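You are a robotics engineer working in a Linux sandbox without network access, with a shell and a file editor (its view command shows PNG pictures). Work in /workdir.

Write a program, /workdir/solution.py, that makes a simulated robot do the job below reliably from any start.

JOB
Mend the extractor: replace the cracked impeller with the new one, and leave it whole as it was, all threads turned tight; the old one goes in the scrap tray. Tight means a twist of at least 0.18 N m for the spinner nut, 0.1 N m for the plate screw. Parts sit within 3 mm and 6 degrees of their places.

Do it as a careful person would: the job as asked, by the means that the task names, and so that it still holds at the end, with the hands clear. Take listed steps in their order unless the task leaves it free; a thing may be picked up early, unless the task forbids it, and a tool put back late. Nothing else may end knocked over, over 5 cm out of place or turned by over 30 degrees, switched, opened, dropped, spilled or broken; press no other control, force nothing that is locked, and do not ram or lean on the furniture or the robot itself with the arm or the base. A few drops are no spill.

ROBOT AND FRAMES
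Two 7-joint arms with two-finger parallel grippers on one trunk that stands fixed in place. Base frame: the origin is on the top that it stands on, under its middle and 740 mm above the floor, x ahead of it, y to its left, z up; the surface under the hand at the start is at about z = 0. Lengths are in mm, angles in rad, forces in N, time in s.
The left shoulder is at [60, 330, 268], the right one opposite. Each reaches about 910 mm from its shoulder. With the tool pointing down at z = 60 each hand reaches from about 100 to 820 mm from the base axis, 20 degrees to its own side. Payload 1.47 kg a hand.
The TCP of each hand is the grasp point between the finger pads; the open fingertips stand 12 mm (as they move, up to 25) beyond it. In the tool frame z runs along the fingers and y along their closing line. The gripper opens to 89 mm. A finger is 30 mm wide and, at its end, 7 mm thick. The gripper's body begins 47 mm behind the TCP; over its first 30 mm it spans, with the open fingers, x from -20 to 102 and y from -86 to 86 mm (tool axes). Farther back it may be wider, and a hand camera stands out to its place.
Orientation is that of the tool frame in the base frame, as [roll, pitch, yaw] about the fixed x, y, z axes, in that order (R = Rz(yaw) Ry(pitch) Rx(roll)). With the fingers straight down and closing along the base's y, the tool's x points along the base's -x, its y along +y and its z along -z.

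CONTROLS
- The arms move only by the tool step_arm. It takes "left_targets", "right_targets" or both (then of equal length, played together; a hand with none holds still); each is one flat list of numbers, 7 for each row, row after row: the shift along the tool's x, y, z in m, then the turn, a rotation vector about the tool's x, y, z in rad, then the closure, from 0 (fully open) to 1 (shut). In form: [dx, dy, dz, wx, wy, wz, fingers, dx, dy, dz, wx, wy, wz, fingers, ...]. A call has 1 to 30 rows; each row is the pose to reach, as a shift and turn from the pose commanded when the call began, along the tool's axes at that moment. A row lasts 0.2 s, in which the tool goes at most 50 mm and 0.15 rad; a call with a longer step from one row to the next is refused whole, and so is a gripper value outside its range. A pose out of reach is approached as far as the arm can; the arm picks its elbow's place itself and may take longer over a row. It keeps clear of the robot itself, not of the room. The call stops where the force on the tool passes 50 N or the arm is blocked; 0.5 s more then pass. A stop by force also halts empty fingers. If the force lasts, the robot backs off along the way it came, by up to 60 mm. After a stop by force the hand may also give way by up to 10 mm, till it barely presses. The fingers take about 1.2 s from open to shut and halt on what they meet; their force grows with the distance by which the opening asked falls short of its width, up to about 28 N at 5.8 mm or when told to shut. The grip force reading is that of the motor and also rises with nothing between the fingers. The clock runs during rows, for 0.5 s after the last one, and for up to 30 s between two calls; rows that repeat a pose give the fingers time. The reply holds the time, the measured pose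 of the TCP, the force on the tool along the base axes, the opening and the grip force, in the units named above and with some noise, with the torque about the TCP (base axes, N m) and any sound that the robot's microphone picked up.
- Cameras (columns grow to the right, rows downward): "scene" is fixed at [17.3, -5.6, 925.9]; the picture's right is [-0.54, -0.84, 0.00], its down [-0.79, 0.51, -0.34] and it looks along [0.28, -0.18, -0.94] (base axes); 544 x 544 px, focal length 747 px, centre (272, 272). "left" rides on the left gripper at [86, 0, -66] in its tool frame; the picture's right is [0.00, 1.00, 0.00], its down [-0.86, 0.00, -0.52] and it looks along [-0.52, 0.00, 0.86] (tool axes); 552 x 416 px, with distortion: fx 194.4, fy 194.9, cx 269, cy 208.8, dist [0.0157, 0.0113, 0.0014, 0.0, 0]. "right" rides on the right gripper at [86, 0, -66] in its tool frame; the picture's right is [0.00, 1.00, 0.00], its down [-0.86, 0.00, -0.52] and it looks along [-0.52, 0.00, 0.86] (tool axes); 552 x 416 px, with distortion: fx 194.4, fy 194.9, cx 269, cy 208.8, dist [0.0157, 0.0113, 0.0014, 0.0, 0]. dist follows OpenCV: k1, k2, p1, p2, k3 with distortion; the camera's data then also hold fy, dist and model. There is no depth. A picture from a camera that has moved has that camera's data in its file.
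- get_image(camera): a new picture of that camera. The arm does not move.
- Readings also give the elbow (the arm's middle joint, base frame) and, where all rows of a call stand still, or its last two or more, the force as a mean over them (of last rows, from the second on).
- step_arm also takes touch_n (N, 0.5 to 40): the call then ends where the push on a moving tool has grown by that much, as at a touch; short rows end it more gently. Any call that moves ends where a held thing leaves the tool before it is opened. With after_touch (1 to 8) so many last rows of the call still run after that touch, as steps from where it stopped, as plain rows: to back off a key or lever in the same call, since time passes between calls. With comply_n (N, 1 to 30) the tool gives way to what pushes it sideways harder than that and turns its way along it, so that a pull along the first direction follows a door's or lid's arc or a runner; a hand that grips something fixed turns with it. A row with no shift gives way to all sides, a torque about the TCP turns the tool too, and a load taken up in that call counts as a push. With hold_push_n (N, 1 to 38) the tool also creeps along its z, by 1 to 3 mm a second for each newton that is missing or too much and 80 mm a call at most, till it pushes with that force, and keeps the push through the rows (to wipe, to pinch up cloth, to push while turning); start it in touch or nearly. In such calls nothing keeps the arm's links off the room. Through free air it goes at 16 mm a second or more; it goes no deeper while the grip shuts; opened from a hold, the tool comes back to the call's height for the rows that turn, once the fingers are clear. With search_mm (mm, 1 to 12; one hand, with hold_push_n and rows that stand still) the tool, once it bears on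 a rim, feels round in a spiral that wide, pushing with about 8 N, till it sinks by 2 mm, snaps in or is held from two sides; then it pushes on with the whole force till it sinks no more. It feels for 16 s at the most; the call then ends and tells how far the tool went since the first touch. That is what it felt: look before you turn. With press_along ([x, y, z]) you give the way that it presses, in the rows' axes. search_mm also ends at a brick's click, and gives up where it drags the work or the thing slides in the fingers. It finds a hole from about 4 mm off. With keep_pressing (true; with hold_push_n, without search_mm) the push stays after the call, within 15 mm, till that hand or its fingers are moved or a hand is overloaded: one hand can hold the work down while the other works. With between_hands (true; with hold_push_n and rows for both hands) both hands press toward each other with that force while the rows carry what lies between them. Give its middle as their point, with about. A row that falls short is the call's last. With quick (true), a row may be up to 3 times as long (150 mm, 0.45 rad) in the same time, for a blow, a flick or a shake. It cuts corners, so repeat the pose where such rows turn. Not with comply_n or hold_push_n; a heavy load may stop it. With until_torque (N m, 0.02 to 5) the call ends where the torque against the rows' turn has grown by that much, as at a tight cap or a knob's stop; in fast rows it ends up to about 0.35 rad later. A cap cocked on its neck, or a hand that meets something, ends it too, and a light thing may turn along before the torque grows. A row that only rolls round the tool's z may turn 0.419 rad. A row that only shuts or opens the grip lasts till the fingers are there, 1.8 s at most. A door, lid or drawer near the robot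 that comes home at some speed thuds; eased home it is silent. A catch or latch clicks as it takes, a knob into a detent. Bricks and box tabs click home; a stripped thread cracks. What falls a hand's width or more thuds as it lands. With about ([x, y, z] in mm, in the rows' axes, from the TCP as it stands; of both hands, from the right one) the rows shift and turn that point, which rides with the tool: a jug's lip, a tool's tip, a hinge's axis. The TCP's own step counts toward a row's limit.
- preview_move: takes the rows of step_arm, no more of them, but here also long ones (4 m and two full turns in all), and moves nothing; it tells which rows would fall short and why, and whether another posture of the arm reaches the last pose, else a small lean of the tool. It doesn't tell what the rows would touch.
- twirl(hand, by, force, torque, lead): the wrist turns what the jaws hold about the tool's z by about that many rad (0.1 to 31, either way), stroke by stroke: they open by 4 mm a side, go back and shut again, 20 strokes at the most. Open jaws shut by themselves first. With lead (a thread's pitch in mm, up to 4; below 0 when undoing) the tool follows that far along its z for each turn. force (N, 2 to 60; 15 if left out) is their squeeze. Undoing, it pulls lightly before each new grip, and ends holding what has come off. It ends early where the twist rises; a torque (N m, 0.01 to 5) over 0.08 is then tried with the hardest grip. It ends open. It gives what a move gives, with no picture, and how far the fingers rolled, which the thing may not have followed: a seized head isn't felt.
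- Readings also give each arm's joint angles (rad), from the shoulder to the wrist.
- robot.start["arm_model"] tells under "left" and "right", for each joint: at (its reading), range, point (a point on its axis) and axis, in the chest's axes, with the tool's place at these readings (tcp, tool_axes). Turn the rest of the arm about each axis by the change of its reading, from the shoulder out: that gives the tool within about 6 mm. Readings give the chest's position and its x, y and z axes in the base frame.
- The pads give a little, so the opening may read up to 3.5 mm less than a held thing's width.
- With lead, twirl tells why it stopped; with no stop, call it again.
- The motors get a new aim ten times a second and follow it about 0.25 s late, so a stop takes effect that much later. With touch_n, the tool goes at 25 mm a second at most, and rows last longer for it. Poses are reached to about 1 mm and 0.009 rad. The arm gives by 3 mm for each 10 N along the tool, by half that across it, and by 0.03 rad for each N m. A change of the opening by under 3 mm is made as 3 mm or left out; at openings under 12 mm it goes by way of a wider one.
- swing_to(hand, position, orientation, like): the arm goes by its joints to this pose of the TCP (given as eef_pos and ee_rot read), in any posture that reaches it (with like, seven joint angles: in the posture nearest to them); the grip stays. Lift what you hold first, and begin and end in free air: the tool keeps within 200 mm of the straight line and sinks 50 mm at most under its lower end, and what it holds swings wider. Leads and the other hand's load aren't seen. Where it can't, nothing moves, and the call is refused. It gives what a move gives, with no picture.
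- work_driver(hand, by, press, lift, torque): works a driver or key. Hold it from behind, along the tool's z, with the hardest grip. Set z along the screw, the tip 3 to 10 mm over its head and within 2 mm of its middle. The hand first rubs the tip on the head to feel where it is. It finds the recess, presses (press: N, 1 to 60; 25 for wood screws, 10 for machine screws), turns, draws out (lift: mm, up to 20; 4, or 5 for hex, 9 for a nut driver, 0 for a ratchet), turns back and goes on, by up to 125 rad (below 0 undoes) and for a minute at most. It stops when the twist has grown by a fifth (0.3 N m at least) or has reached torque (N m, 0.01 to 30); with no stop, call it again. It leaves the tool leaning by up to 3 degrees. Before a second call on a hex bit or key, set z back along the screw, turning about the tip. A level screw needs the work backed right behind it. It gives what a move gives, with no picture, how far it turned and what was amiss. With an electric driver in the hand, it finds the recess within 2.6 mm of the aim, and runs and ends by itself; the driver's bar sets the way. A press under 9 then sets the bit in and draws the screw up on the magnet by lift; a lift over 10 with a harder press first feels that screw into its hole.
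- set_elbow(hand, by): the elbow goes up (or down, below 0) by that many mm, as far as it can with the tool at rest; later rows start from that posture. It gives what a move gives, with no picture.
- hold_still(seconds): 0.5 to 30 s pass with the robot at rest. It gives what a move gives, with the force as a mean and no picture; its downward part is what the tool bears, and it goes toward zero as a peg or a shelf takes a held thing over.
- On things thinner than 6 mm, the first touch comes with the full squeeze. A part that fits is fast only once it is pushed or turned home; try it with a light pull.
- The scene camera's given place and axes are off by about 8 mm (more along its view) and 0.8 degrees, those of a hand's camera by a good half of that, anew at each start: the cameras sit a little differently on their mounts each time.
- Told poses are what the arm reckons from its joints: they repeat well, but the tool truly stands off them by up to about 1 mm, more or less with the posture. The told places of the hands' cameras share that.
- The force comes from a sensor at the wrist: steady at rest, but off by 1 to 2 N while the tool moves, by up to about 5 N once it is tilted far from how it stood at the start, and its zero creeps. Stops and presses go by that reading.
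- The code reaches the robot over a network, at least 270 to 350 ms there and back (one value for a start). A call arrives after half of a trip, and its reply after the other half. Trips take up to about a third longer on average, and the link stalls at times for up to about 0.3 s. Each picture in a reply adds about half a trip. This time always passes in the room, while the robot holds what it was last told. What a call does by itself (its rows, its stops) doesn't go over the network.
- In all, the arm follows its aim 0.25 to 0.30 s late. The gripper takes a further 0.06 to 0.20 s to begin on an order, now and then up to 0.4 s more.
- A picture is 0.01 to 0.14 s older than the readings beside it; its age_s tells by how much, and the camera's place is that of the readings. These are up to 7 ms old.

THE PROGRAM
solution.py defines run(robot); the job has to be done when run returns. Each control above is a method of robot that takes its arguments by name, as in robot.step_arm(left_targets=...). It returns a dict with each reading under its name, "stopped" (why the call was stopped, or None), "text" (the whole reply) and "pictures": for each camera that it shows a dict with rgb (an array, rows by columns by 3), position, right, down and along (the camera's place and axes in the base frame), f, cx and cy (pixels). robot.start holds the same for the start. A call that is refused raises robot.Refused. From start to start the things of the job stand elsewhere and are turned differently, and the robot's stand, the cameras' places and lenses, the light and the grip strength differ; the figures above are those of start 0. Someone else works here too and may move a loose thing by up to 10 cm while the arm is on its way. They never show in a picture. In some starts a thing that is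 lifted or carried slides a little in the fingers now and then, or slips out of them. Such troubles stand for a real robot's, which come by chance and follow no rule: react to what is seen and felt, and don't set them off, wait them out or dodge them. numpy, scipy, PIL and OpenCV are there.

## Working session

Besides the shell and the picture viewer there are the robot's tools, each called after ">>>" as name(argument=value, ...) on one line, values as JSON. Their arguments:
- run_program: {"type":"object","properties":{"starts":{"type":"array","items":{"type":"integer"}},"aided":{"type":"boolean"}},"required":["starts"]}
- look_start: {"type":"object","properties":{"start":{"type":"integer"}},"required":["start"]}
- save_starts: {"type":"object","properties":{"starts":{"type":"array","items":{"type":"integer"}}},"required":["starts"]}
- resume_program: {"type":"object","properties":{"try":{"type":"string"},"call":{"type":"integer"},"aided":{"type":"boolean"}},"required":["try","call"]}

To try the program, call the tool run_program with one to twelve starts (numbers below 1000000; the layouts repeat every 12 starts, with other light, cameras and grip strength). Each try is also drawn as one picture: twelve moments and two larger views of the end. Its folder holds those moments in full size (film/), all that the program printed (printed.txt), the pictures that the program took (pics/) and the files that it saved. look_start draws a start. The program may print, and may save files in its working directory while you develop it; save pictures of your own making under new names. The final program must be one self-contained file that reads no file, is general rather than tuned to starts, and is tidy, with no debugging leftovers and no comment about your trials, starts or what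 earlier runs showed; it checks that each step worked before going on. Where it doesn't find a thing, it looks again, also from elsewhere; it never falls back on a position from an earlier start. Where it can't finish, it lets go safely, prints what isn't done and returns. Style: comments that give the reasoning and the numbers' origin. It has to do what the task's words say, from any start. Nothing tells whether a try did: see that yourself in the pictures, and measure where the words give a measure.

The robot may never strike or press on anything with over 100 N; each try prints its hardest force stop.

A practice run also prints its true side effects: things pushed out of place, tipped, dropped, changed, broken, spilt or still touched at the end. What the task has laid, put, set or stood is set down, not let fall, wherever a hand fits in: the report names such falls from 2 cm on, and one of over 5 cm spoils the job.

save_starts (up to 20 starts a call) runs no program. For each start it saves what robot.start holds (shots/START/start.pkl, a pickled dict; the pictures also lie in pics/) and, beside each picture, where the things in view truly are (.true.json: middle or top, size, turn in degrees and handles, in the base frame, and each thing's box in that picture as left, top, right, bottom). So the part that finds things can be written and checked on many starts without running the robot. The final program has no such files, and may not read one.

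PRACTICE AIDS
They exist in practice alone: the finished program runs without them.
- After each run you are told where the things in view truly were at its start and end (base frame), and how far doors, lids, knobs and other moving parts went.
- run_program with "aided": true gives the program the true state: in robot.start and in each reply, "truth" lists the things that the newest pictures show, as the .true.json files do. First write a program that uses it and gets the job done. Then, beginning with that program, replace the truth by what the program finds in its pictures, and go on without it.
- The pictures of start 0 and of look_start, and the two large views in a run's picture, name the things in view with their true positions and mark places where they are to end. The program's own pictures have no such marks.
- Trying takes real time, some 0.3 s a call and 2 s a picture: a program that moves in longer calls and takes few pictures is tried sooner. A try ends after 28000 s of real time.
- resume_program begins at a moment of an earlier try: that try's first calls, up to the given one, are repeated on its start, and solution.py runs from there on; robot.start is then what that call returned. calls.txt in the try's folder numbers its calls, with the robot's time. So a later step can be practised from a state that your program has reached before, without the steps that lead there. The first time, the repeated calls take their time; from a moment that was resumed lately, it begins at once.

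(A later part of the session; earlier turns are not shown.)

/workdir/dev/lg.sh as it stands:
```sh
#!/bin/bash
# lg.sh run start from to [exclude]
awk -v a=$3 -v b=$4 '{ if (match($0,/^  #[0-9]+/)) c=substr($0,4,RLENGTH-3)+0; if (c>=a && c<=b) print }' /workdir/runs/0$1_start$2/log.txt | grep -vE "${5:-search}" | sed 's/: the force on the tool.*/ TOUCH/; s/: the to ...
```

```bash
cd /workdir; for s in 96 99 101 103 106 104 100; do echo "--- $s"; grep -nE "^== STEP|^While" runs/042_start$s/log.txt | cut -c1-110 | sed 's/== STEP//' | tail -14; done
```

```text
--- 96
1: 0 finding the things at call 0 cpu 0
68: 1 taking off the grille at call 46 cpu 15
97: 2 undoing the plate screws at call 71 cpu 19
295: 3 taking off the plate at call 228 cpu 22
321: 4 taking off the spinner nut at call 247 cpu 23
406: 5 putting the cracked impeller in the tray at call 325 cpu 24
419:While putting the cracked impeller in the tray: left hand: stopped in row 23 (left hand): the held thing l
424:While freeing the hands: the old impeller fell and is not to be seen.
428:While putting the cracked impeller in the tray: no hand can reach the old impeller.
431:While putting the cracked impeller in the tray: no hand can reach the old impeller.
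434:While putting the cracked impeller in the tray: no hand can reach the old impeller.
437:While putting the cracked impeller in the tray: no hand can reach the old impeller.
440:While putting the cracked impeller in the tray: no hand can reach the old impeller.
--- 99
1: 0 finding the things at call 0 cpu 0
68: 1 taking off the grille at call 46 cpu 15
97: 2 undoing the plate screws at call 72 cpu 19
155:While undoing the plate screws: the driver slid in the fingers.
209:While undoing the plate screws: the driver slid in the fingers.
264:While undoing the plate screws: the driver slid in the fingers.
571:While undoing the plate screws: there is no way back to the stand.
583:While freeing the hands: there is no way back to the stand.
595:While freeing the hands: there is no way back to the stand.
607:While freeing the hands: there is no way back to the stand.
--- 101
1: 0 finding the things at call 0 cpu 0
68: 1 taking off the grille at call 46 cpu 14
97: 2 undoing the plate screws at call 71 cpu 19
274: 3 taking off the plate at call 212 cpu 21
297: 4 taking off the spinner nut at call 227 cpu 22
382: 5 putting the cracked impeller in the tray at call 306 cpu 23
404:While putting the cracked impeller in the tray: there is no way to the tray with the old impeller.
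440:While putting the cracked impeller in the tray: there is no way to the tray with the old impeller.
477:While putting the cracked impeller in the tray: there is no way to the tray with the old impeller.
514:While putting the cracked impeller in the tray: there is no way to the tray with the old impeller.
550:While putting the cracked impeller in the tray: there is no way to the tray with the old impeller.
586:While putting the cracked impeller in the tray: there is no way to the tray with the old impeller.
--- 103
111: 2 undoing the plate screws at call 79 cpu 24
287: 3 taking off the plate at call 218 cpu 26
310: 4 taking off the spinner nut at call 233 cpu 27
394: 5 putting the cracked impeller in the tray at call 310 cpu 28
420: 6 putting in the new impeller at call 329 cpu 29
450: 7 tightening the spinner nut at call 350 cpu 29
534: 8 putting on the plate at call 426 cpu 30
565: 9 tightening the plate screws at call 448 cpu 31
679:While tightening the plate screws: the driver's tip and the screw are not where they should be.
745:While tightening the plate screws: the driver's tip and the screw are not where they should be.
844:While tightening the plate screws: the driver's tip and the screw are not where they should be.
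909:While tightening the plate screws: the driver's tip and the screw are not where they should be.
976:While tightening the plate screws: the driver's tip and the screw are not where they should be.
1041:While tightening the plate screws: the driver's tip and the screw are not where they should be.
--- 106
1: 0 finding the things at call 0 cpu 1
60: 1 taking off the grille at call 40 cpu 14
106: 2 undoing the plate screws at call 81 cpu 21
390: 3 taking off the plate at call 261 cpu 25
415: 4 taking off the spinner nut at call 279 cpu 26
500: 5 putting the cracked impeller in the tray at call 357 cpu 27
552:While putting the cracked impeller in the tray: the old impeller is not in the hand as it should be.
620:While putting the cracked impeller in the tray: the old impeller is not in the hand as it should be.
625:While freeing the hands: there is no free spot for the old impeller.
668:While freeing the hands: the old impeller is not in the hand as it should be.
711:While freeing the hands: the old impeller is not in the hand as it should be.
--- 104
1: 0 finding the things at call 0 cpu 0
68: 1 taking off the grille at call 46 cpu 15
100: 2 undoing the plate screws at call 75 cpu 18
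278: 3 taking off the plate at call 217 cpu 21
303: 4 taking off the spinner nut at call 234 cpu 22
388: 5 putting the cracked impeller in the tray at call 311 cpu 23
441:While putting the cracked impeller in the tray: the old impeller is not in the hand as it should be.
515: 6 putting in the new impeller at call 352 cpu 25
543: 7 tightening the spinner nut at call 370 cpu 25
630: 8 putting on the plate at call 449 cpu 26
660: 9 tightening the plate screws at call 469 cpu 27
855: 10 snapping on the grille at call 627 cpu 30
892: 11 sliding the fan back at call 655 cpu 31
893: 12 taking the hands clear at call 655 cpu 31
--- 100
1: 0 finding the things at call 0 cpu 0
68: 1 taking off the grille at call 46 cpu 15
98: 2 undoing the plate screws at call 73 cpu 19
400: 3 taking off the plate at call 286 cpu 23
423: 4 taking off the spinner nut at call 302 cpu 25
510: 5 putting the cracked impeller in the tray at call 382 cpu 26
537: 6 putting in the new impeller at call 398 cpu 27
567: 7 tightening the spinner nut at call 417 cpu 27
655: 8 putting on the plate at call 494 cpu 28
684: 9 tightening the plate screws at call 516 cpu 30
696:While tightening the plate screws: left hand: stopped in row 5 (left hand): the held thing left the tool; 
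966: 10 snapping on the grille at call 721 cpu 35
1000: 11 sliding the fan back at call 745 cpu 36
1001: 12 taking the hands clear at call 745 cpu 36
```

```bash
cd /workdir; cat src/d_room.py
```

```text
# ---------------------------------------------------------------------------------- the room

MAP = grid((160, 0), (500, 760), 5, 0)  # all of the table that a hand can reach
EASEL = (210.0, 193.0, 265.0)  # the leaflet's easel: half width, depth, height


def table_map(views):
    """Which cells of MAP show bare table, and which were seen at all.

    The table's colour is the commonest one ahead of the robot. Ratios of colours stay the same
    in shadow, and tell it from the stand and everything white. The floor is much like it, so the
    map ends where the smooth area does: at the step in brightness along the table's edges.
    """
    ahead = (MAP[..., 0] > 100) & (MAP[..., 0] < 340) & (np.abs(MAP[..., 1]) < 450)
    seen, bare, smooth = np.zeros((3, *MAP.shape[:2]))
    for view in views:
        pixels = view.project(MAP)
        visible = view.sees(pixels)
        image = np.log(cv2.GaussianBlur(view.rgb, (0, 0), 1.2) + 5)
        steps = view.sample(cv2.morphologyEx(image[..., 1], cv2.MORPH_GRADIENT, np.ones((5, 5))), pixels)
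        red, green, blue = np.moveaxis(view.sample(image, pixels), -1, 0)
        colour = np.stack([red - green, green - blue, green], -1)
        off = colour - np.median(colour[visible & ahead], 0)
        alike = visible & np.all(np.abs(off - [0.01, 0.01, -0.25]) < [0.055, 0.08, 0.8], -1)
        seen += visible
        bare += alike
        smooth += alike & (steps < 0.09)

    def area(votes):  # a cell may be hidden from most sides
        cells = ndimage.binary_opening(votes >= np.maximum(0.3 * seen, 1), np.ones((4, 4)))
        labels, _ = ndimage.label(cells)
        return np.isin(labels, labels[ahead & cells])

    core = area(smooth)
    rows, columns = (np.flatnonzero(core.sum(axis) > 35) for axis in (1, 0))
    bounds = np.zeros_like(core)
    bounds[rows[0]:rows[-1] + 1, columns[0]:columns[-1] + 1] = True
    return area(bare * bounds), seen > 0


def find_easel(table, seen):
    """The middle of the easel's front foot, with yaw pointing to its back, and the match's score.

    In the table map it is the one straight-edged blank of its width with table on three sides.
    """
    signs = np.where(table, -1, 1).astype(np.float32) * seen
    spots = grid((0, 0), 260, 5, 0)
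    best = (0.0, None)
    for yaw in np.arange(0, 2 * np.pi, 0.04):
        x, y = np.moveaxis(np.abs((spots @ frame(pose((0, 0), 0, yaw)))[..., :2] - [40, 0]), -1, 0)
        inside = (x < 40) & (y < EASEL[0])
        front = ~inside & (y < EASEL[0]) & (x < 70) & (spots[..., :2] @ heading(yaw) < 0)
        ends = (x < 40) & (y >= EASEL[0]) & (y < EASEL[0] + 40)
        shape = inside / inside.sum() - 0.6 * front / front.sum() - 0.4 * ends / ends.sum()
        match = cv2.filter2D(signs, -1, shape.astype(np.float32) / 2, borderType=cv2.BORDER_CONSTANT)
        cell = np.unravel_index(match.argmax(), match.shape)
        if match[cell] > best[0]:
            best = (float(match[cell]), pose(MAP[cell], 0, yaw))
    return best[1], best[0]


def find_stand(views, stand):
    """The stand's pose, and in how many pictures the driver shows in it.

    The driver is the one upright thing that is red at its cap, dark below and red again at its
    collar. The stand's base then lies on that side of it where the pictures show most wood.
    """
    votes = 0
    for view in views:
        pixels = [view.project(MAP + [0, 0, z]) for z in (205, 160, 124)]
        cap, shank, collar = (view.sample(view.plane("red"), p) for p in pixels)
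        dark = 110 + view.sample(view.plane("dark"), pixels[1])
        likeness = np.min([cap / 70, collar / 50, dark / 30, (30 - shank) / 20], 0).clip(0, 1) * view.sees(pixels[0])
        votes += cv2.blur(cv2.dilate(cv2.blur(np.float32(likeness), (3, 3)), np.ones((4, 4), np.uint8)), (4, 4))
    bore = MAP[np.unravel_index(votes.argmax(), votes.shape)]
    base = grid((0, 0), stand.half - 5, 8, 12).reshape(-1, 3)

    def wood(at):
        pixels = [(view, view.project(place(at, base))) for view in views]
        return np.mean(np.concatenate([[0]] + [view.sample(view.plane("wood"), p)[view.sees(p)] for view, p in pixels]))

    poses = [compose(pose(bore, 0, yaw), pose(np.negative(BORE), 0, 0)) for yaw in np.arange(-np.pi, np.pi, 0.1)]
    return max(poses, key=wood), float(votes.max())


def find_spout(views, at):
    """Of the four quarter turns of the fan's pose, the one that puts the spout where the pictures show it."""
    x, y, half_x, half_y, top = SPOUT
    spots = grid((x, y + 8), (half_x + 14, half_y + 6), 3, top).reshape(-1, 3)
    out = np.max(np.abs(spots[:, :2] - [x, y]) - [half_x, half_y], 1)

    def contrast(turned):
        gains = [0]
        for view in views:
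            pixels = view.project(place(turned, spots))
            white, seen = view.sample(view.plane("white"), pixels), view.sees(pixels)
            if seen.mean() > 0.8:
                gains.append(white[seen & (out < -4)].mean() - white[seen & (out > 4)].mean())
        return np.mean(gains)

    return max((at + [0, 0, 0, k * QUARTER, 0, 0] for k in range(4)), key=contrast)


def hand_balls(width):
    """Balls (x, y, height over the TCP, radius) that fill the hand, its camera and the wrist."""
    side, tip = width / 2, 15 - finger_reach(width)
    return np.array([(0, s * y, z, r) for s in (-1, 1) for y, z, r in
                     ((side, tip, 15), (side + 8, 22, 16), (side + 22, 47, 22), (34, 85, 32))]
                    + [(0, 0, 78, 42), (0, 0, 125, 48), (0, 0, 175, 48), (0, 0, 235, 52),
                       (86, 0, 70, 22), (60, 0, 108, 18)], float)


def arm_balls(arm, poses, width):
    """Centres (pose, ball, xyz) and radii of balls on the hand and the forearm, and the arm's slack.

    The slack is how far each pose lies inside the arm's range, in mm or the like. The wrist
    stands 247 over the TCP and 76 toward the shoulder; upper arm and forearm are 298 and 351
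    long. With the wrist under 150 from the shoulder the elbow is at its stop, and the arm then
    swings it out sideways, where these balls no longer tell where it is.
    """
    axes, hand = frame(poses), hand_balls(width)
    up = axes[..., 2]
    wrist = poses[:, :3] + 247 * up
    out = (wrist - arm.shoulder) * [1, 1, 0]
    radius = np.linalg.norm(out, axis=1)
    out /= radius[:, None] + 1e-9
    azimuth = np.arctan2(out[:, 1], out[:, 0])
    wrist -= 76 * (out - np.sum(out * up, 1, keepdims=True) * up)
    offset = wrist - arm.shoulder
    span = np.linalg.norm(offset, axis=1)
    rise = (np.arctan2(offset[:, 2], np.sum(offset * out, 1))
            + np.arccos(np.clip((298 ** 2 + span ** 2 - 351 ** 2) / (2 * 298 * span), -1, 1)))
    elbow = arm.shoulder + 298 * (np.cos(rise)[:, None] * out + np.sin(rise)[:, None] * [0, 0, 1])
    forearm = wrist[:, None] + np.linspace(0, 1, 5)[:, None] * (elbow - wrist)[:, None]
    centres = np.concatenate([poses[:, None, :3] + hand[:, :3] @ axes.transpose(0, 2, 1), forearm], 1)
    twist = np.abs(poses[:, 3] - azimuth)
    slack = np.min([640 - span, 2 * (span - 150), 600 * (2.66 - rise), 100 * (3.3 - twist), 100 * (2.7 - np.abs(azimuth))], 0)
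    return centres, np.r_[hand[:, 3], np.full(5, 58.0)], slack


def rod_distance(points, a, b):
    a, along = np.array(a, float), np.subtract(b, a)
    t = np.clip((points - a) @ along / (along @ along), 0, 1)
    return np.linalg.norm(points - a - t[..., None] * along, axis=-1)


def base_distance(points, arm):
    return rod_distance(points, arm.shoulder * [1, 1, 0], arm.shoulder + [0, 0, 20]) - 66


class Room:
    """Everything that a hand or its load must keep clear of."""

    def __init__(self, arms, parts):
        self.arms, self.parts = arms, parts
        self.easel = self.table = None
        self.walls = (-np.inf, np.inf, np.inf)
        self.known_free = max(arm.aim[0] for arm in arms) + 50  # no wall stands where a hand started

    def survey(self, views):
        """Maps the table's top and the easel, once the parts are known."""
        self.easel, self.walls = None, (-np.inf, np.inf, np.inf)
        self.table, seen = table_map(views)
        hidden = self.distance(MAP) < 20
        easel, score = find_easel(self.table, seen & ~hidden)
        self.easel = easel if score > 0.72 else None
        x, y, _ = MAP[self.table].T
        self.walls = y.min(), y.max(), max(x.max(), self.known_free)  # one may stand at each edge
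        self.table |= hidden & np.all((MAP >= [x.min(), y.min(), 0]) & (MAP <= [x.max(), y.max(), 0]), -1)

    def table_room(self, points):
        """How far the points lie inside the bare table."""
        cells = np.round((points[..., 1::-1] - MAP[0, 0, 1::-1]) / 5)
        room = 5 * ndimage.distance_transform_edt(np.pad(self.table, 1))
        return ndimage.map_coordinates(room, np.moveaxis(cells + 1, -1, 0), order=0)

    def distance(self, points, near=None, bases=True):
        """From points to the nearest fixture or part, but for held parts and those stacked at near."""
        right, left, ahead = self.walls
        gaps = [points[..., 1] - right, left - points[..., 1], ahead - points[..., 0]]
        boxes = [(pose((0, 0), 0, 0), (-22, 0, 84, 45, 112))]  # the foot and plate of the robot's mast
        for part in self.parts:
            at, held = part.at, any(arm.load is part for arm in self.arms)
            if at is not None and not held and (near is None or cdist([at[:2]], np.atleast_2d(near)[:, :2]).min() > 30):
                boxes += [(at, box) for box in part.boxes]
        for at, (x, y, half_x, half_y, top) in boxes:
            flat = points[..., :2] - at[:2]
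            out = np.stack([np.abs(flat @ heading(at[3]) - x) - half_x,
                            np.abs(flat @ heading(at[3] + QUARTER) - y) - half_y, points[..., 2] - at[2] - top])
            gaps.append(np.linalg.norm(np.maximum(out, 0), axis=0) + np.minimum(out.max(0), 0))
        if self.easel is not None:
            half, depth, height = EASEL
            flat = points[..., :2] - self.easel[:2]
            back, aside = flat @ heading(self.easel[3]), flat @ heading(self.easel[3] + QUARTER)
            over = (points[..., 2] * depth - back * height) / np.hypot(depth, height)
            gaps.append(np.max([np.abs(aside) - half, over, -back, points[..., 2] - height], 0) - 5)
        gaps.append(rod_distance(points, (0, 0, 100), (-150, 0, 800)) - 24)  # the mast's pole
        gaps += [base_distance(points, arm) for arm in self.arms if bases]
        return np.min(gaps, 0)

    def clearance(self, arm, poses, width, near=None, other=None, with_load=False):
        """How much room the arm has in each pose, with the other hand at rest or at (pose, width)."""
        poses = np.atleast_2d(poses)
        centres, radii, slack = arm_balls(arm, poses, width)
        if with_load and arm.load is not None:
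            outline = place(arm.held, arm.load.outline)
            centres = np.concatenate([poses[:, None, :3] + outline @ frame(poses).transpose(0, 2, 1), centres], 1)
            radii = np.r_[np.zeros(len(outline)), radii]
        other_pose, other_width = other or (arm.other.rest, OPEN)
        theirs, sizes, _ = arm_balls(arm.other, other_pose[None], other_width)
        # Its upper arm starts from a link that stands out toward the robot's middle.
        link = arm.other.shoulder + [*(80 * heading(arm.other.azimuth(other_pose) - arm.other.side * QUARTER)), 5]
        theirs = np.vstack([theirs[0], np.linspace(link, theirs[0, -1], 4)])
        between = cdist(centres.reshape(-1, 3), theirs) - np.r_[sizes, np.full(4, 60)]
        own = base_distance(centres, arm)
        own[:, -5:] = np.inf  # the forearm folds over its own base as far as the elbow's stop lets it
        gaps = np.min([self.distance(centres, near, bases=False), own, base_distance(centres, arm.other),
                       between.min(1).reshape(own.shape)], 0) - radii
        return np.minimum(gaps.min(1), slack)

    def routes(self, arm, start, goal, width, other):
        """Clear ways past the other hand at (pose, width) as lists of corners, the quickest first; low ones for a load."""
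        def room(poses):
            return self.clearance(arm, poses, width, other=other, with_load=True).min()

        margin = min(12.0, room([start, goal]) - 1)
        low, top = sorted([start[2], goal[2]])
        levels = [top] + [z for z in np.arange(100, 420, 40.0) if z > low and abs(z - top) > 10]
        ways = [[start, goal], [start, at_height(start, goal[2]), goal], [start, at_height(goal, start[2]), goal]]
        widest = max(abs(start[1]), abs(goal[1]), 330)
        for z in levels:
            ends = at_height(start, z), at_height(goal, z)
            ways.append([start, *ends, goal])
            for x in (150, 230, 310, 390):
                for y in np.arange(-480.0, 481, 80):
                    if abs(y) <= widest:
                        for yaw in ((start[3] + goal[3]) / 2, arm.azimuth((x, y))):
                            ways.append([start, ends[0], pose((x, y), z, yaw), ends[1], goal])

        def cost(way):
            steps = np.diff(way, axis=0)
            rows = np.maximum(np.linalg.norm(steps[:, :3], axis=1) / 40, np.linalg.norm(steps[:, 3:], axis=1) / 0.14)
            return np.sum(rows + 1.5 * (rows > 0)) + (way[1][2] / 15 if arm.load is not None and len(way) > 3 else 0)

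        for way in sorted(ways, key=cost):
            if room(way) >= margin and room(polyline(way, 15, 0.15)) >= margin:
                yield way

    def free_spots(self, arm, part, near, turn):
        """Poses for the part on bare table, within the arm's easy reach, nearest to near first.

        turn is the part's yaw in the hand, which faces away from its shoulder, more or less.
        """
        spots = MAP[::4, ::4].reshape(-1, 3)
        reach = arm.radius(spots.T)
        spots = spots[(reach > 220) & (reach < 620) & (spots[:, 0] > 80) & (self.table_room(spots) > 50)]
        poses = np.array([pose(spot, 0, arm.azimuth(spot) + turn + aside) for spot in spots for aside in (0, 0.5, -0.5)])
        poses = poses.reshape(-1, 6)
        cover = np.vstack([part.outline, part.outline / 2, [(0, 0, 0)]])
        cover = poses[:, None, :3] + cover @ frame(poses).transpose(0, 2, 1)
        room = np.minimum(self.table_room(cover), self.distance(cover)).min(1, initial=40)
        cost = np.linalg.norm(poses[:, :2] - near[:2], axis=1) - 6 * room
        for at in poses[np.argsort(cost + 1e4 * (room < 18), kind="stable")][:np.sum(room >= 18)]:
            tool = pose(at, part.grip_height, at[3] - turn)
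            if self.clearance(arm, [tool, tool + [0, 0, 90, 0, 0, 0]], OPEN).min() > 20:
                yield at

    def slides(self, housing, margin):
        """Ways along which the fan can be slid, as lists of shifts from where it is, the shortest first."""
        start, shifts = housing.pose, grid((0, 0), 200, 10, 0)
        outline = place(start, np.vstack([housing.outline, square(SPOUT[2:4], 0, 3)[0] + [*SPOUT[:2], 0]]))
        points = shifts[:, :, None] + outline
        room, first = self.distance(points, start).min(-1), (len(shifts) // 2,) * 2
        free = (room >= min(room[first] - 1, margin)) & (self.table_room(points) > 0).all(-1)
        ways = [[first]]
        for way in ways:
            yield [pose(shifts[cell], 0, 0) for cell in way]
            for step in ((0, 1), (1, 0), (0, -1), (-1, 0), (1, 1), (-1, 1), (1, -1), (-1, -1)):
                cell = tuple(np.clip(np.add(way[-1], step), 0, len(shifts) - 1))
                if free[cell] and cell != first:
                    free[cell] = False
                    ways.append([*way, cell])
```

```bash
cd /workdir; dev/lg.sh 42 96 325 345 "screws \[" | head -32; echo; dev/lg.sh 42 101 306 335 "screws \[|search" | head -48
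```

```text
#325 t685 r release n5 (339.3 -60.5 96.3 y43.7 l-0.0,-0.1) F[-0.2 0.6 0.7] Mz0.01 w44.4 
== STEP 5 putting the cracked impeller in the tray at call 325 cpu 24
#327 t689 r travel n13 (300.3 -330.0 389.3 y26.1 l0.1,0.1) F[-0.4 0.5 0.7] Mz0.03 w44.4 
#329 t695 l travel n23 (222.1 -170.7 116.8 y-79.3 l1.4,-6.9) F[-0.2 -0.4 0.3] Mz0.00 w38.4 
search housing (218.6 -170.2 0.0 y79.1 l0.0,0.0) 0.66
fit[34] housing x1 (219.9 -169.6 0.0 y259.4 l0.0,0.0) share 0.98 moved 1.3 err [-1.39 1.2 ] dyaw 0.4 true z [0.0, 62.0] tilt 0
fit[34] housing x1 (219.9 -169.6 0.0 y259.4 l0.0,0.0) share 0.98 moved 1.5 err [-1.39 1.2 ] dyaw 0.4 true z [0.0, 62.0] tilt 0
#331 t698 l align n3 (221.2 -169.8 117.3 y-78.0 l1.6,-6.9) F[-0.3 -0.4 0.9] Mz0.00 w38.4 
#332 t699 l align n3 (219.9 -169.7 117.7 y-78.0 l1.6,-6.9) F[-0.3 -0.7 0.4] Mz0.00 w38.4 
#333 t703 l fetch n14 t5 (219.0 -169.6 51.2 y-78.1 l1.6,-6.9) F[-0.5 -0.6 0.6] Mz0.00 w38.4 
#334 t704 l grip n1 (219.5 -169.5 51.6 y-78.0 l1.5,-6.9) F[ 1.1 -0.4 0.9] Mz0.00 w23.6 
#335 t707 l lift n10 t7 (219.7 -170.1 75.2 y-78.0 l1.6,-6.9) F[ 0. -0.2 0. ] Mz0.01 w23.6 
#336 t709 l lift n4 (219.8 -169.5 118.3 y-78.0 l1.6,-6.8) F[-0.1 -0.5 -0.5] Mz0.00 w23.6 
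#338 t715 l travel n30 (231.5 -275.9 117.6 y-206.8 l-3.7,3.4) F[-0.3 0.1 0.4] Mz0.00 w0.0 row 23 : the held thing left the tool; the commanded 
While putting the cracked impeller in the tray: left hand: stopped in row 23 : the held thing left the tool; the commanded pose is now the measured one.
#339 t716 l free_hands n1 (231.5 -275.8 117.6 y-206.7 l-3.6,3.5) F[-0.4 0.1 0. ] Mz0.01 w0.0 
#340 t717 r free_hands n1 (300.3 -329.9 389.3 y26.1 l0.1,0.1) F[-0.4 0.5 0.8] Mz0.02 w44.4 
#341 t720 l free_hands n9 (231.7 -275.5 203.3 y-206.7 l-3.6,3.5) F[-0.3 -0.2 0.3] Mz0.01 w0.0 
#342 t722 l grip n1 (231.8 -275.6 203.1 y-206.7 l-3.6,3.5) F[-0.4 -0.3 0.3] Mz0.01 w37.9 
While freeing the hands: the old impeller fell and is not to be seen.
#344 t724 l free_hands n1 (231.8 -275.6 203.1 y-206.7 l-3.6,3.5) F[-0.3 -0.3 0.3] Mz0.01 w37.9 
#345 t725 r free_hands n1 (300.3 -329.9 389.3 y26.1 l0.1,0.1) F[-0.4 0.4 0.7] Mz0.02 w44.4 

#306 t609 r release n5 (260.7 -560.5 96.0 y-20.3 l-0.3,0.0) F[ 0.1 -0.6 0.2] Mz0.02 w44.4 
== STEP 5 putting the cracked impeller in the tray at call 306 cpu 23
#308 t612 r travel n12 (300.2 -329.6 390.1 y25.6 l0.2,0.0) F[-0.2 -0.5 0. ] Mz0.02 w44.4 
#310 t616 l travel n14 (214.3 -50.1 116.5 y-64.8 l3.0,-6.1) F[ 0.1 -0.2 0.2] Mz0.00 w37.9 
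fit[31] housing x1 (214.0 -47.1 0.0 y252.7 l0.0,0.0) share 0.88 moved 2.0 err [0.26 1.95] dyaw -0.3 true z [0.0, 62.0] tilt 0
fit[31] housing x1 (214.0 -47.1 0.0 y252.7 l0.0,0.0) share 0.88 moved 0.5 err [0.26 1.95] dyaw -0.3 true z [0.0, 62.0] tilt 0
#312 t618 l align n3 (215.0 -47.3 116.7 y-62.0 l2.9,-6.3) F[0.1 0. 0.4] Mz0.00 w37.9 
#313 t620 l align n3 (213.6 -47.5 117.6 y-62.5 l2.9,-6.2) F[0.1 0.2 0.4] Mz0.00 w37.9 
#314 t621 l align n3 (214.3 -46.6 117.6 y-62.5 l2.9,-6.2) F[0. 0.2 0.2] Mz0.00 w37.9 
#315 t625 l fetch n14 t5 (213.7 -46.6 51.6 y-62.6 l3.0,-6.3) F[0. 0.1 0.3] Mz0.00 w37.9 
#316 t626 l grip n1 (213.6 -46.5 51.6 y-62.0 l2.9,-6.2) F[-1.2 -0.4 0.4] Mz-0.01 w23.2 
#317 t629 l lift n10 t7 (213.9 -46.6 75.7 y-62.0 l2.9,-6.2) F[-0.1 0.1 -0.4] Mz-0.01 w23.2 
#318 t631 l lift n4 (213.7 -46.3 117.3 y-62.0 l2.9,-6.2) F[ 0.1 -0.1 -0.3] Mz-0.02 w23.2 
unreachable left 2 (231.7 -285.6 43.4 y-202.5 l-6.4,2.6) left hand would fall short: row 6, 7, 8 (row 6: the arm would meet the other arm; short by 33.0 mm and 0.332 rad;
unreachable left 3 (231.7 -285.6 43.4 y-202.5 l-6.4,2.6) left hand would fall short: row 7, 8, 9 (row 7: the arm would meet the other arm; short by 33.0 mm and 0.332 rad;
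unreachable left 3 (231.7 -285.6 43.4 y-202.5 l-6.4,2.6) left hand would fall short: row 6, 7, 8, 9 (row 6: the arm would meet the other arm; short by 33.0 mm and 0.332 r
unreachable left 4 (231.7 -285.6 43.4 y-202.5 l-6.4,2.6) left hand would fall short: row 7, 8, 9, 10 (row 7: the arm would meet the other arm; short by 33.0 mm and 0.332 
unreachable left 5 (231.7 -285.6 43.4 y-202.5 l-6.4,2.6) left hand would fall short: row 9, 10, 11, 12 (row 9: the arm would meet the other arm; short by 10.0 mm and 0.08
unreachable left 5 (231.7 -285.6 43.4 y-202.5 l-6.4,2.6) left hand would fall short: row 10, 11, 12, 13 (row 10: the arm would meet the other arm; short by 14.0 mm and 0.
unreachable left 5 (231.7 -285.6 43.4 y-202.5 l-6.4,2.6) left hand would fall short: row 17, 18, 19, 20 (row 17: the arm would meet the other arm; short by 14.0 mm and 0.
unreachable left 5 (231.7 -285.6 43.4 y-202.5 l-6.4,2.6) left hand would fall short: row 19, 20, 21, 22 (row 19: the arm would meet the other arm; short by 34.0 mm and 0.
While putting the cracked impeller in the tray: there is no way to the tray with the old impeller.
#327 t634 l free_hands n1 (213.5 -46.6 117.2 y-62.0 l2.9,-6.2) F[ 0. -0.1 -0.2] Mz-0.02 w23.2 
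#328 t635 r free_hands n1 (300.2 -329.7 390.0 y25.6 l0.2,0.0) F[ 0. -0.5 0. ] Mz0.02 w44.4 
#329 t638 l lift n10 t7 (214.3 -46.4 140.9 y-62.0 l2.9,-6.2) F[ 0.1 0. -0.4] Mz0.00 w23.2 
#330 t639 l lift n1 (214.4 -46.6 141.8 y-62.0 l2.9,-6.2) F[ 0.1 0. -0.3] Mz0.00 w23.2 
#332 t644 l travel n19 (479.3 200.1 116.7 y-17.4 l6.5,-2.0) F[ 0. -0.1 -0.1] Mz0.01 w23.2 
fit[32] old impeller x1 (482.3 199.4 76.8 y-17.4 l-0.0,0.1) share 0.54 moved 3.1 err [0.32 0.46] dyaw 0.0 true z [77.0, 112.0] tilt 0
fit[32] old impeller x1 (482.8 199.1 77.2 y-17.4 l-0.3,0.2) share 0.54 moved 3.6 err [0.74 0.12] dyaw 0.0 true z [77.0, 112.0] tilt 0
fit[32] old impeller x1 (473.6 201.8 78.0 y-17.4 l-0.0,0.1) share 0.00 moved 0.0 err [-8.37 2.84] dyaw 0.0 true z [77.0, 112.0] tilt 0
fit[32] old impeller x1 (473.6 201.8 78.0 y-17.4 l-0.0,0.1) share 0.00 moved 0.0 err [-8.37 2.84] dyaw 0.0 true z [77.0, 112.0] tilt 0
fit[32] old impeller x1 (482.6 199.2 77.0 y-17.4 l-0.0,0.1) share 0.69 moved 2.7 err [0.56 0.28] dyaw 0.0 true z [77.0, 112.0] tilt 0
fit[32] old impeller x1 (483.3 198.8 77.5 y-17.4 l-0.4,0.2) share 0.62 moved 2.0 err [ 1.21 -0.11] dyaw 0.0 true z [77.0, 112.0] tilt 0
#334 t646 l park n2 (476.9 200.7 88.3 y-17.3 l6.8,-2.0) F[-0.3 -0.2 -0.2] Mz0.01 w23.2 
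#335 t650 l lower n14 t3 (477.7 200.3 39.9 y-17.4 l6.7,-2.0) F[ 0. -0.1 0.9] Mz-0.01 w23.2 row 14 TOUCH
```

View /workdir/runs/042_start96/film.png

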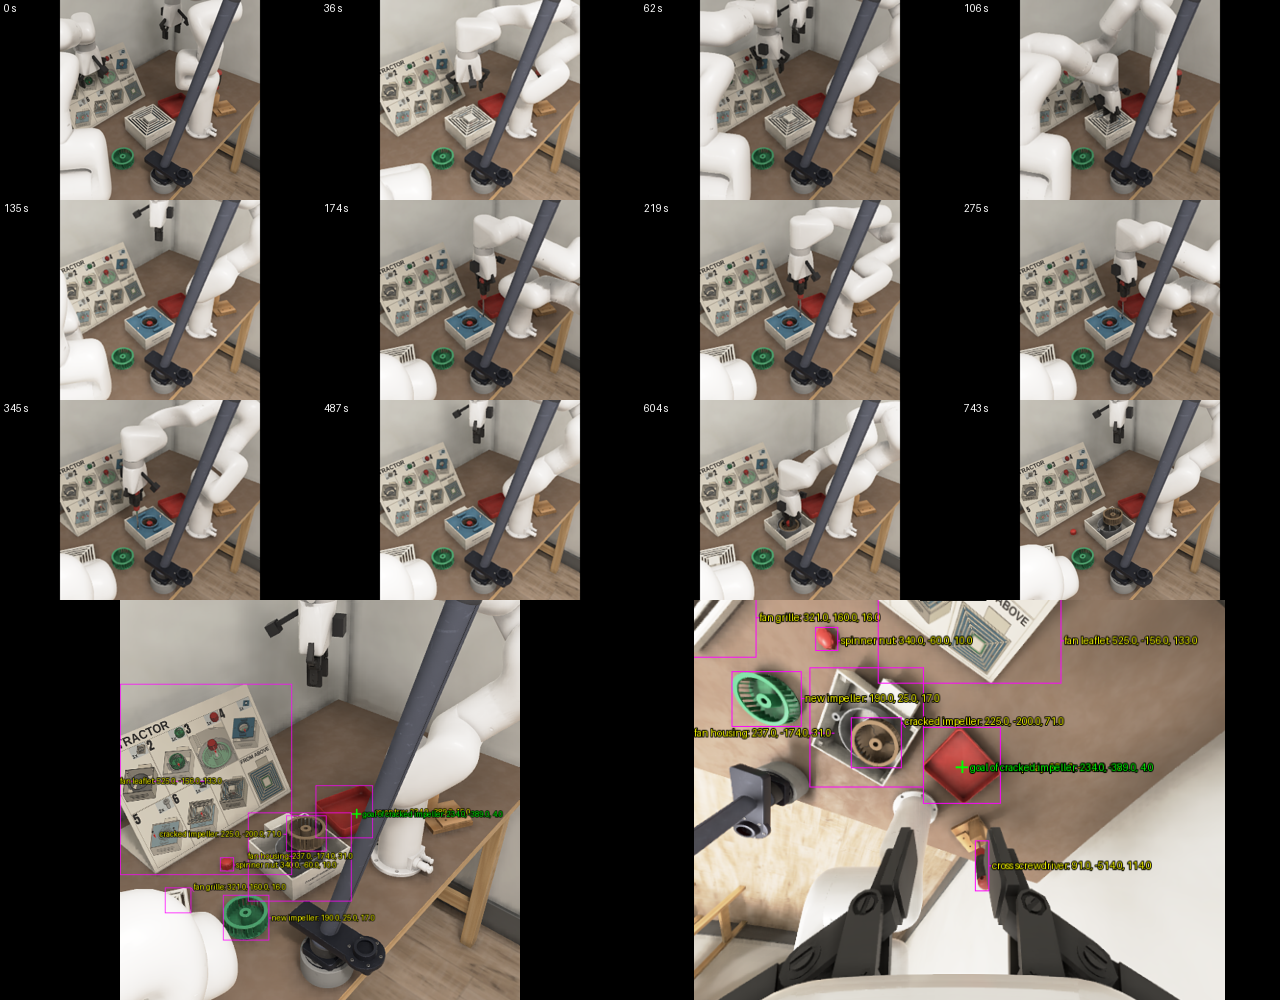

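```bash
cd /workdir; dev/lg.sh 42 100 516 532 "screws \[|search|fit" | head -16; echo; dev/lg.sh 42 99 72 92 "screws \[|search" | awk '/fit.*driver/{n++; if(n>8) next} {print}' | head -34;  sed -n 545,572p runs/042_start99/log.txt | grep -v screws | cut -c1-210 | tail -16
```

```text
#516 t1139 l release n5 (256.4 -64.0 139.3 y-83.9 l-0.0,0.1) F[ 0.3 -0.5 0.3] Mz0.04 w88.8 
== STEP 9 tightening the plate screws at call 516 cpu 30
#518 t1145 l travel n21 (292.4 346.2 250.0 y31.6 l0.4,-0.0) F[-0.1 -0.7 0.4] Mz0.03 w54.7 
#520 t1147 l align n3 (291.7 344.3 250.5 y32.1 l-0.1,-0.2) F[ 0.1 -0.7 0.5] Mz0.03 w54.7 
#521 t1148 l align n3 (291.4 345.4 250.1 y32.1 l-0.1,-0.2) F[-0.1 -0.6 0.5] Mz0.04 w54.7 
#522 t1152 l fetch n14 t5 (291.2 345.5 183.3 y32.1 l0.0,-0.2) F[-0.1 -0.5 0.6] Mz0.03 w54.7 
#523 t1154 l grip n1 (291.3 345.5 183.5 y32.1 l-0.0,-0.1) F[-0.1 -0.4 0.7] Mz0.04 w29.2 
#524 t1157 l lift n10 t7 (290.5 345.3 208.1 y32.1 l-0.0,-0.1) F[-0.1 -0.4 -0.4] Mz0.03 w29.2 
#525 t1158 l lift n6 (290.6 345.6 250.1 y32.1 l0.3,-0.0) F[ 0.1 -0.6 -0.2] Mz0.03 w20.0 row 5 : the held thing left the tool; the commanded p 
While tightening the plate screws: left hand: stopped in row 5 : the held thing left the tool; the commanded pose is now the measured one.
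#526 t1159 l free_hands n1 (290.8 345.6 249.9 y32.0 l0.3,-0.0) F[ 0.2 -0.5 -0.2] Mz0.02 w20.0 
#527 t1160 r free_hands n1 (302.4 -329.3 389.9 y26.3 l0.2,-0.0) F[ 0.3 -0.1 0.2] Mz0.00 w44.4 
#528 t1163 l free_hands n9 (290.4 345.6 336.0 y32.1 l0.4,-0.0) F[-0.3 -0.4 -0.7] Mz0.03 w20.0 
#529 t1165 l grip n1 (290.4 345.7 336.4 y32.1 l0.3,-0.0) F[ 0. -0.5 0.4] Mz0.03 w55.2 heard: thud
#531 t1168 l travel n10 (300.5 329.9 389.7 y-25.6 l-0.1,-0.0) F[-0.1 -0.6 0.5] Mz0.03 w55.2 

#72 t144 r release n5 (400.2 80.3 108.7 y79.1 l-0.1,-0.2) F[-0.1 -0.3 -0.1] Mz0.00 w61.9 
== STEP 2 undoing the plate screws at call 72 cpu 19
#74 t151 r travel n27 (49.9 -458.5 254.4 y-60.6 l8.7,-15.0) F[ 0. -0.1 0.4] Mz0.01 w55.1 
fit[16] stand x1 (43.5 -502.0 0.0 y-60.3 l0.0,0.0) share 0.00 moved 0.0 err [-7.52 -3.01] dyaw 0.7 true z [0.0, 85.0] tilt 0
fit[16] stand x1 (43.2 -483.8 0.0 y-61.3 l0.0,0.0) share 0.53 moved 0.3 err [-7.81 15.18] dyaw -0.3 true z [0.0, 85.0] tilt 0
#77 t154 r travel n3 (50.6 -441.4 254.2 y-61.2 l8.5,-15.1) F[ 0.2 -0.1 -0.1] Mz0.02 w55.1 
fit[17] stand x1 (41.1 -480.8 0.0 y-61.4 l0.0,0.0) share 0.53 moved 3.7 err [-9.93 18.17] dyaw -0.4 true z [0.0, 85.0] tilt 0
fit[17] stand x1 (41.0 -480.5 0.0 y-61.7 l0.0,0.0) share 0.53 moved 9.8 err [-9.96 18.49] dyaw -0.7 true z [0.0, 85.0] tilt 0
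#79 t156 r align n3 (49.2 -438.2 254.8 y-61.7 l8.3,-15.2) F[ 0.3 -0.5 0.2] Mz0.01 w55.1 
#80 t158 r align n3 (49.0 -438.2 253.7 y-61.1 l8.2,-14.7) F[ 0.1 -0.4 0.4] Mz0.01 w55.1 
#81 t159 r align n3 (49.3 -438.6 253.3 y-61.6 l8.1,-14.7) F[ 0.1 -0.3 0.3] Mz0.01 w55.1 
#82 t163 r fetch n14 t5 (49.3 -438.7 186.9 y-61.6 l8.1,-14.8) F[ 0.1 -0.2 0. ] Mz0.01 w55.1 
#83 t164 r grip n1 (49.6 -439.0 187.4 y-61.7 l8.2,-15.1) F[ 0.2 -0.2 0.7] Mz0.01 w31.3 
#84 t167 r lift n10 t7 (49.4 -438.9 210.9 y-61.7 l8.2,-15.1) F[ 0. -0.3 -0.8] Mz0.00 w31.3 
#85 t169 r lift n6 (49.3 -438.7 276.0 y-61.6 l8.3,-15.1) F[ 0.1 -0.4 -0.8] Mz0.00 w31.3 
fit[18] driver x1 (49.1 -438.8 100.4 y-61.6 l0.1,0.0) share 0.00 moved 0.0 err [-10.8 21.25] dyaw 4.4 true z [100.0, 306.0] tilt 87
fit[18] driver x1 (49.1 -438.8 100.4 y-61.6 l0.1,0.0) share 0.00 moved 0.0 err [-10.8 21.25] dyaw 4.4 true z [100.0, 306.0] tilt 87
fit[18] driver x1 (46.3 -433.8 102.2 y-61.6 l0.1,0.0) share 0.00 moved 0.0 err [-13.52 26.29] dyaw 4.4 true z [100.0, 306.0] tilt 87
fit[18] driver x1 (46.3 -433.8 102.2 y-61.6 l0.1,0.0) share 0.00 moved 0.0 err [-13.52 26.29] dyaw 4.4 true z [100.0, 306.0] tilt 87
fit[18] driver x1 (51.8 -443.9 98.6 y-61.6 l0.1,0.0) share 0.00 moved 0.0 err [-8.07 16.21] dyaw 4.4 true z [100.0, 306.0] tilt 87
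fit[18] driver x1 (51.8 -443.9 98.6 y-61.6 l0.1,0.0) share 0.00 moved 0.0 err [-8.07 16.21] dyaw 4.4 true z [100.0, 306.0] tilt 87
fit[18] driver x1 (49.1 -438.8 100.4 y-61.6 l0.1,0.0) share 0.00 moved 0.0 err [-10.8 21.25] dyaw 4.4 true z [100.0, 306.0] tilt 87
fit[18] driver x1 (49.1 -438.8 100.4 y-61.6 l0.1,0.0) share 0.00 moved 0.0 err [-10.8 21.25] dyaw 4.4 true z [100.0, 306.0] tilt 87
#87 t175 r take_driver n18 t10 (49.1 -438.8 187.4 y-61.7 l8.3,-15.2) F[-0.1 0.2 0.8] Mz0.02 w31.3 
#88 t176 r grip n1 (49.1 -438.7 187.4 y-61.6 l8.3,-15.1) F[ 0.2 -0.1 0.1] Mz0.02 w55.1 
#89 t178 r release n5 (49.3 -438.9 254.0 y-61.6 l8.3,-15.1) F[ 0.2 -0.3 -0.1] Mz0.00 w55.1 
While undoing the plate screws: the driver slid in the fingers.
#90 t179 l free_hands n1 (300.4 329.4 386.2 y-25.8 l-0.2,0.1) F[ 0.1 -0.1 0.6] Mz0.00 w0.0 
#91 t180 r free_hands n1 (49.2 -438.9 253.6 y-61.6 l8.3,-15.1) F[ 0.2 -0.2 -0.1] Mz0.00 w55.1 
  #287 t736 r lower n3 t3 (168.4 -61.9 237.2 y-69.1 l5.6,-13.9) F[ 0.  -1.1  1.4] Mz0.00 w31.6 J-58/35/152 row 3 (right hand): the force on the tool changed by as much as  
  #288 t738 r enter_recess n2 h7 (168.5 -61.5 237.1 y-69.0 l5.7,-13.8) F[-0.8 -1.3  6.8] Mz-0.02 w31.6 J-58/35/152  
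    refused row 1 steps farther than a row can; nothing moved
  #288 t738 r turn_screw n13 h7,u0.15 (168.5 -61.5 237.1 y-69.0 l5.7,-13.8) F[-0.8 -1.3  6.8] Mz-0.02 w31.6 J-58/35/152  
  #290 t747 r turn_screw n35 h7,u0.15 (191.3 -73.6 237.5 y200.9 l-14.0,-5.4) F[-0.2 -0.7  5.5] Mz0.02 w31.6 J-47/0/156  
  #291 t749 r leave_recess n4  (191.2 -74.9 241.0 y200.9 l-14.2,-5.4) F[ 0.1 -0.4 -0.2] Mz0.03 w31.6 J-47/0/156  
  #292 t751 r turn_screw n5  (191.3 -74.4 251.5 y200.9 l-14.2,-5.4) F[ 0.2 -0.2 -0.5] Mz0.00 w31.6 J-47/0/154  
    unreachable right 5 (44.6 -425.1 186.5 y-61.9 l7.2,-13.2) right hand would fall short: row 20, 23, 24 (row 20: the arm would meet the robot's body; short by 8.0 mm and 0.017 rad; no clear posture reaches th
    unreachable right 5 (44.6 -425.1 186.5 y-61.9 l7.2,-13.2) right hand would fall short: row 21, 24, 25 (row 21: the arm would meet the robot's body; short by 18.0 mm and 0.052 rad; no clear posture reaches t
    unreachable right 5 (44.6 -425.1 186.5 y-61.9 l7.2,-13.2) right hand would fall short: row 19, 21, 22 (row 19: the arm would meet the robot's body; short by 33.0 mm and 0.0 rad; no clear posture reaches the
    unreachable right 5 (44.6 -425.1 186.5 y-61.9 l7.2,-13.2) right hand would fall short: row 20, 21, 22, 23, 24 (row 20: the arm would meet the robot's body; short by 16.0 mm and 0.0 rad; no clear posture rea
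    unreachable right 5 (44.6 -425.1 186.5 y-61.9 l7.2,-13.2) right hand would fall short: row 19, 20, 21, 22, 23 (row 19: the arm would meet the robot's body; short by 16.0 mm and 0.0 rad; no clear posture rea
    unreachable right 5 (44.6 -425.1 186.5 y-61.9 l7.2,-13.2) right hand would fall short: row 23, 24, 25, 26, 27 (row 23: the arm would meet the robot's body; short by 16.0 mm and 0.0 rad; no clear posture rea
    unreachable right 5 (44.6 -425.1 186.5 y-61.9 l7.2,-13.2) right hand would fall short: row 22, 23, 24, 25, 26 (row 22: the arm would meet the robot's body; short by 15.0 mm and 0.0 rad; no clear posture rea
    unreachable right 5 (44.6 -425.1 186.5 y-61.9 l7.2,-13.2) right hand would fall short: row 19, 20, 21, 22, 23 (row 19: the arm would meet the robot's body; short by 15.0 mm and 0.0 rad; no clear posture rea
  #301 t756 l free_hands n1  (300.2 329.6 383.0 y-25.8 l-0.2,0.1) F[ 0.5 -0.5 -0.2] Mz0.01 w0.0 J-44/-4/127  
```

```bash
cd /workdir; dev/lg.sh 42 106 357 380 "screws \[|search" | awk '/fit.*old/{n++; if(n>7) next} {print}' | head -30; echo;  dev/lg.sh 42 104 318 326 "screws \[|search" | awk '/fit.*old/{n++; if(n>7) next} {print}' | head -18
```

```text
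#357 t880 l release n5 (440.4 78.8 96.6 y-4.5 l-0.1,0.2) F[ 0. -0.1 0.2] Mz0.00 w43.7 
== STEP 5 putting the cracked impeller in the tray at call 357 cpu 27
#359 t885 l travel n17 (152.4 -152.7 115.6 y-87.3 l-0.0,-0.0) F[ 0.1 0. -0.2] Mz0.00 w37.7 
fit[31] housing x1 (153.2 -151.3 0.0 y273.6 l0.0,0.0) share 0.96 moved 2.2 err [0.17 1.61] dyaw 0.6 true z [0.0, 62.0] tilt 0
fit[31] housing x1 (153.2 -151.3 0.0 y273.6 l0.0,0.0) share 0.96 moved 0.5 err [0.17 1.61] dyaw 0.6 true z [0.0, 62.0] tilt 0
#361 t887 l align n3 (152.4 -150.3 115.5 y-86.5 l0.0,0.0) F[0.2 0.1 0. ] Mz0.01 w37.7 
#362 t888 l align n3 (152.9 -151.5 115.5 y-86.5 l0.0,0.0) F[-0.1 0.1 -0.3] Mz0.01 w37.7 
#363 t892 l fetch n14 t5 (153.3 -151.3 50.0 y-86.5 l0.0,0.0) F[-0.2 0.2 0.1] Mz0.00 w37.7 
#364 t894 l grip n1 (153.3 -151.3 49.8 y-86.5 l0.0,0.0) F[-0.1 -0.2 0. ] Mz0.01 w24.0 
#365 t897 l lift n10 t7 (153.4 -151.8 74.0 y-86.5 l0.0,0.0) F[ 0.2 0.4 -1.1] Mz0.01 w24.0 
#366 t898 l lift n4 (153.5 -151.2 116.0 y-86.6 l0.0,0.0) F[ 0.2 0.5 -1. ] Mz0.00 w24.0 
#368 t902 l travel n10 (216.2 -340.5 115.5 y-67.4 l-0.1,-0.0) F[-0.3 0.3 -0.6] Mz0.01 w24.0 
fit[32] tray x1 (225.6 -356.9 0.0 y98.3 l0.0,0.0) share 0.74 moved 1.0 err [-1.41 1.11] dyaw 0.3 true z [0.0, 30.0] tilt 0
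fit[32] tray x1 (225.6 -356.9 0.0 y98.3 l0.0,0.0) share 0.74 moved 1.0 err [-1.41 1.11] dyaw 0.3 true z [0.0, 30.0] tilt 0
fit[33] old impeller x1 (216.3 -340.5 77.5 y-67.4 l-0.1,-0.0) share 0.00 moved 0.0 err [-0.77 1.51] dyaw 0.0 true z [78.0, 112.0] tilt 0
fit[33] old impeller x1 (216.3 -340.5 77.5 y-67.4 l-0.1,-0.0) share 0.00 moved 0.0 err [-0.77 1.51] dyaw 0.0 true z [78.0, 112.0] tilt 0
fit[33] old impeller x1 (213.9 -334.9 77.5 y-67.4 l-0.1,-0.0) share 0.00 moved 0.0 err [-3.08 7.05] dyaw 0.0 true z [78.0, 112.0] tilt 0
fit[33] old impeller x1 (213.9 -334.9 77.5 y-67.4 l-0.1,-0.0) share 0.00 moved 0.0 err [-3.08 7.05] dyaw 0.0 true z [78.0, 112.0] tilt 0
fit[33] old impeller x1 (218.6 -346.0 77.5 y-67.4 l-0.1,-0.0) share 0.00 moved 0.0 err [ 1.54 -4.03] dyaw 0.0 true z [78.0, 112.0] tilt 0
fit[33] old impeller x1 (218.6 -346.0 77.5 y-67.4 l-0.1,-0.0) share 0.00 moved 0.0 err [ 1.54 -4.03] dyaw 0.0 true z [78.0, 112.0] tilt 0
fit[33] old impeller x1 (216.3 -340.5 77.5 y-67.4 l-0.1,-0.0) share 0.00 moved 0.0 err [-0.77 1.51] dyaw 0.0 true z [78.0, 112.0] tilt 0
While putting the cracked impeller in the tray: the old impeller is not in the hand as it should be.
#371 t904 l free_hands n1 (216.2 -340.4 115.5 y-67.4 l-0.1,-0.0) F[-0.4 0.4 -0.6] Mz0.02 w24.0 
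#372 t905 r free_hands n1 (299.5 -328.4 389.8 y25.6 l-0.1,0.2) F[-0.7 -0.4 -0.9] Mz-0.02 w54.7 
#373 t908 l lift n10 t7 (216.0 -340.5 139.5 y-67.4 l-0.1,-0.0) F[-0.1 0.3 -0.8] Mz0.00 w24.0 
#374 t909 l lift n1 (215.9 -340.5 140.0 y-67.4 l-0.1,-0.0) F[ 0. 0.1 -0.8] Mz0.01 w24.0 
#377 t918 l travel n33 (459.5 180.8 117.3 y-20.7 l-0.2,-0.2) F[ 0. 0.2 -0.5] Mz0.00 w24.0 
#379 t920 l park n2 (456.9 181.2 88.1 y-20.6 l0.6,0.1) F[-0.1 0.4 -0.5] Mz0.00 w24.0 
#380 t924 l lower n14 t3 (457.5 181.9 37.7 y-20.6 l0.4,0.1) F[0.1 0.2 0. ] Mz0.00 w24.0 row 14 TOUCH

#318 t674 r lift n10 t7 (190.8 -137.1 75.0 y47.1 l4.8,4.9) F[-0.3 -0.5 -0.5] Mz0.01 w24.1 
#319 t676 r lift n4 (189.9 -137.1 117.7 y47.1 l4.8,4.9) F[-0.3 -0.1 -0.4] Mz0.01 w24.1 
#321 t681 r travel n21 (237.3 -455.3 118.1 y-44.8 l4.9,-4.6) F[-0.2 0.1 -0.5] Mz0.01 w24.1 
fit[32] tray x1 (233.8 -440.2 0.0 y78.1 l0.0,0.0) share 0.52 moved 3.7 err [ 0.84 -2.2 ] dyaw 0.1 true z [0.0, 30.0] tilt 0
fit[32] tray x1 (234.3 -437.8 0.0 y78.1 l0.0,0.0) share 0.79 moved 3.6 err [1.31 0.16] dyaw 0.1 true z [0.0, 30.0] tilt 0
fit[33] old impeller x1 (237.3 -455.5 78.7 y-44.8 l0.0,0.3) share 0.00 moved 0.0 err [-0.71 0.6 ] dyaw 0.0 true z [79.0, 114.0] tilt 0
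fit[33] old impeller x1 (237.3 -455.5 78.7 y-44.8 l0.0,0.3) share 0.00 moved 0.0 err [-0.71 0.6 ] dyaw 0.0 true z [79.0, 114.0] tilt 0
fit[33] old impeller x1 (233.1 -451.3 79.4 y-44.8 l0.0,0.3) share 0.00 moved 0.0 err [-4.94 4.8 ] dyaw 0.0 true z [79.0, 114.0] tilt 0
fit[33] old impeller x1 (233.1 -451.3 79.4 y-44.8 l0.0,0.3) share 0.00 moved 0.0 err [-4.94 4.8 ] dyaw 0.0 true z [79.0, 114.0] tilt 0
fit[33] old impeller x1 (241.5 -459.7 78.0 y-44.8 l0.0,0.3) share 0.00 moved 0.0 err [ 3.52 -3.6 ] dyaw 0.0 true z [79.0, 114.0] tilt 0
fit[33] old impeller x1 (241.5 -459.7 78.0 y-44.8 l0.0,0.3) share 0.00 moved 0.0 err [ 3.52 -3.6 ] dyaw 0.0 true z [79.0, 114.0] tilt 0
fit[33] old impeller x1 (237.3 -455.5 78.7 y-44.8 l0.0,0.3) share 0.00 moved 0.0 err [-0.71 0.6 ] dyaw 0.0 true z [79.0, 114.0] tilt 0
While putting the cracked impeller in the tray: the old impeller is not in the hand as it should be.
#324 t684 l free_hands n1 (299.7 330.0 387.4 y-25.6 l0.1,-0.0) F[ 0.2 -0.8 0.3] Mz-0.01 w0.0 
#325 t685 r free_hands n1 (238.1 -454.6 119.0 y-44.8 l4.9,-4.6) F[-0.1 0.1 -0.6] Mz0.02 w24.1 
#326 t688 r lift n10 t7 (237.9 -455.1 142.8 y-44.8 l4.9,-4.6) F[-0.3 -0.2 -0.7] Mz0.01 w24.1 
```

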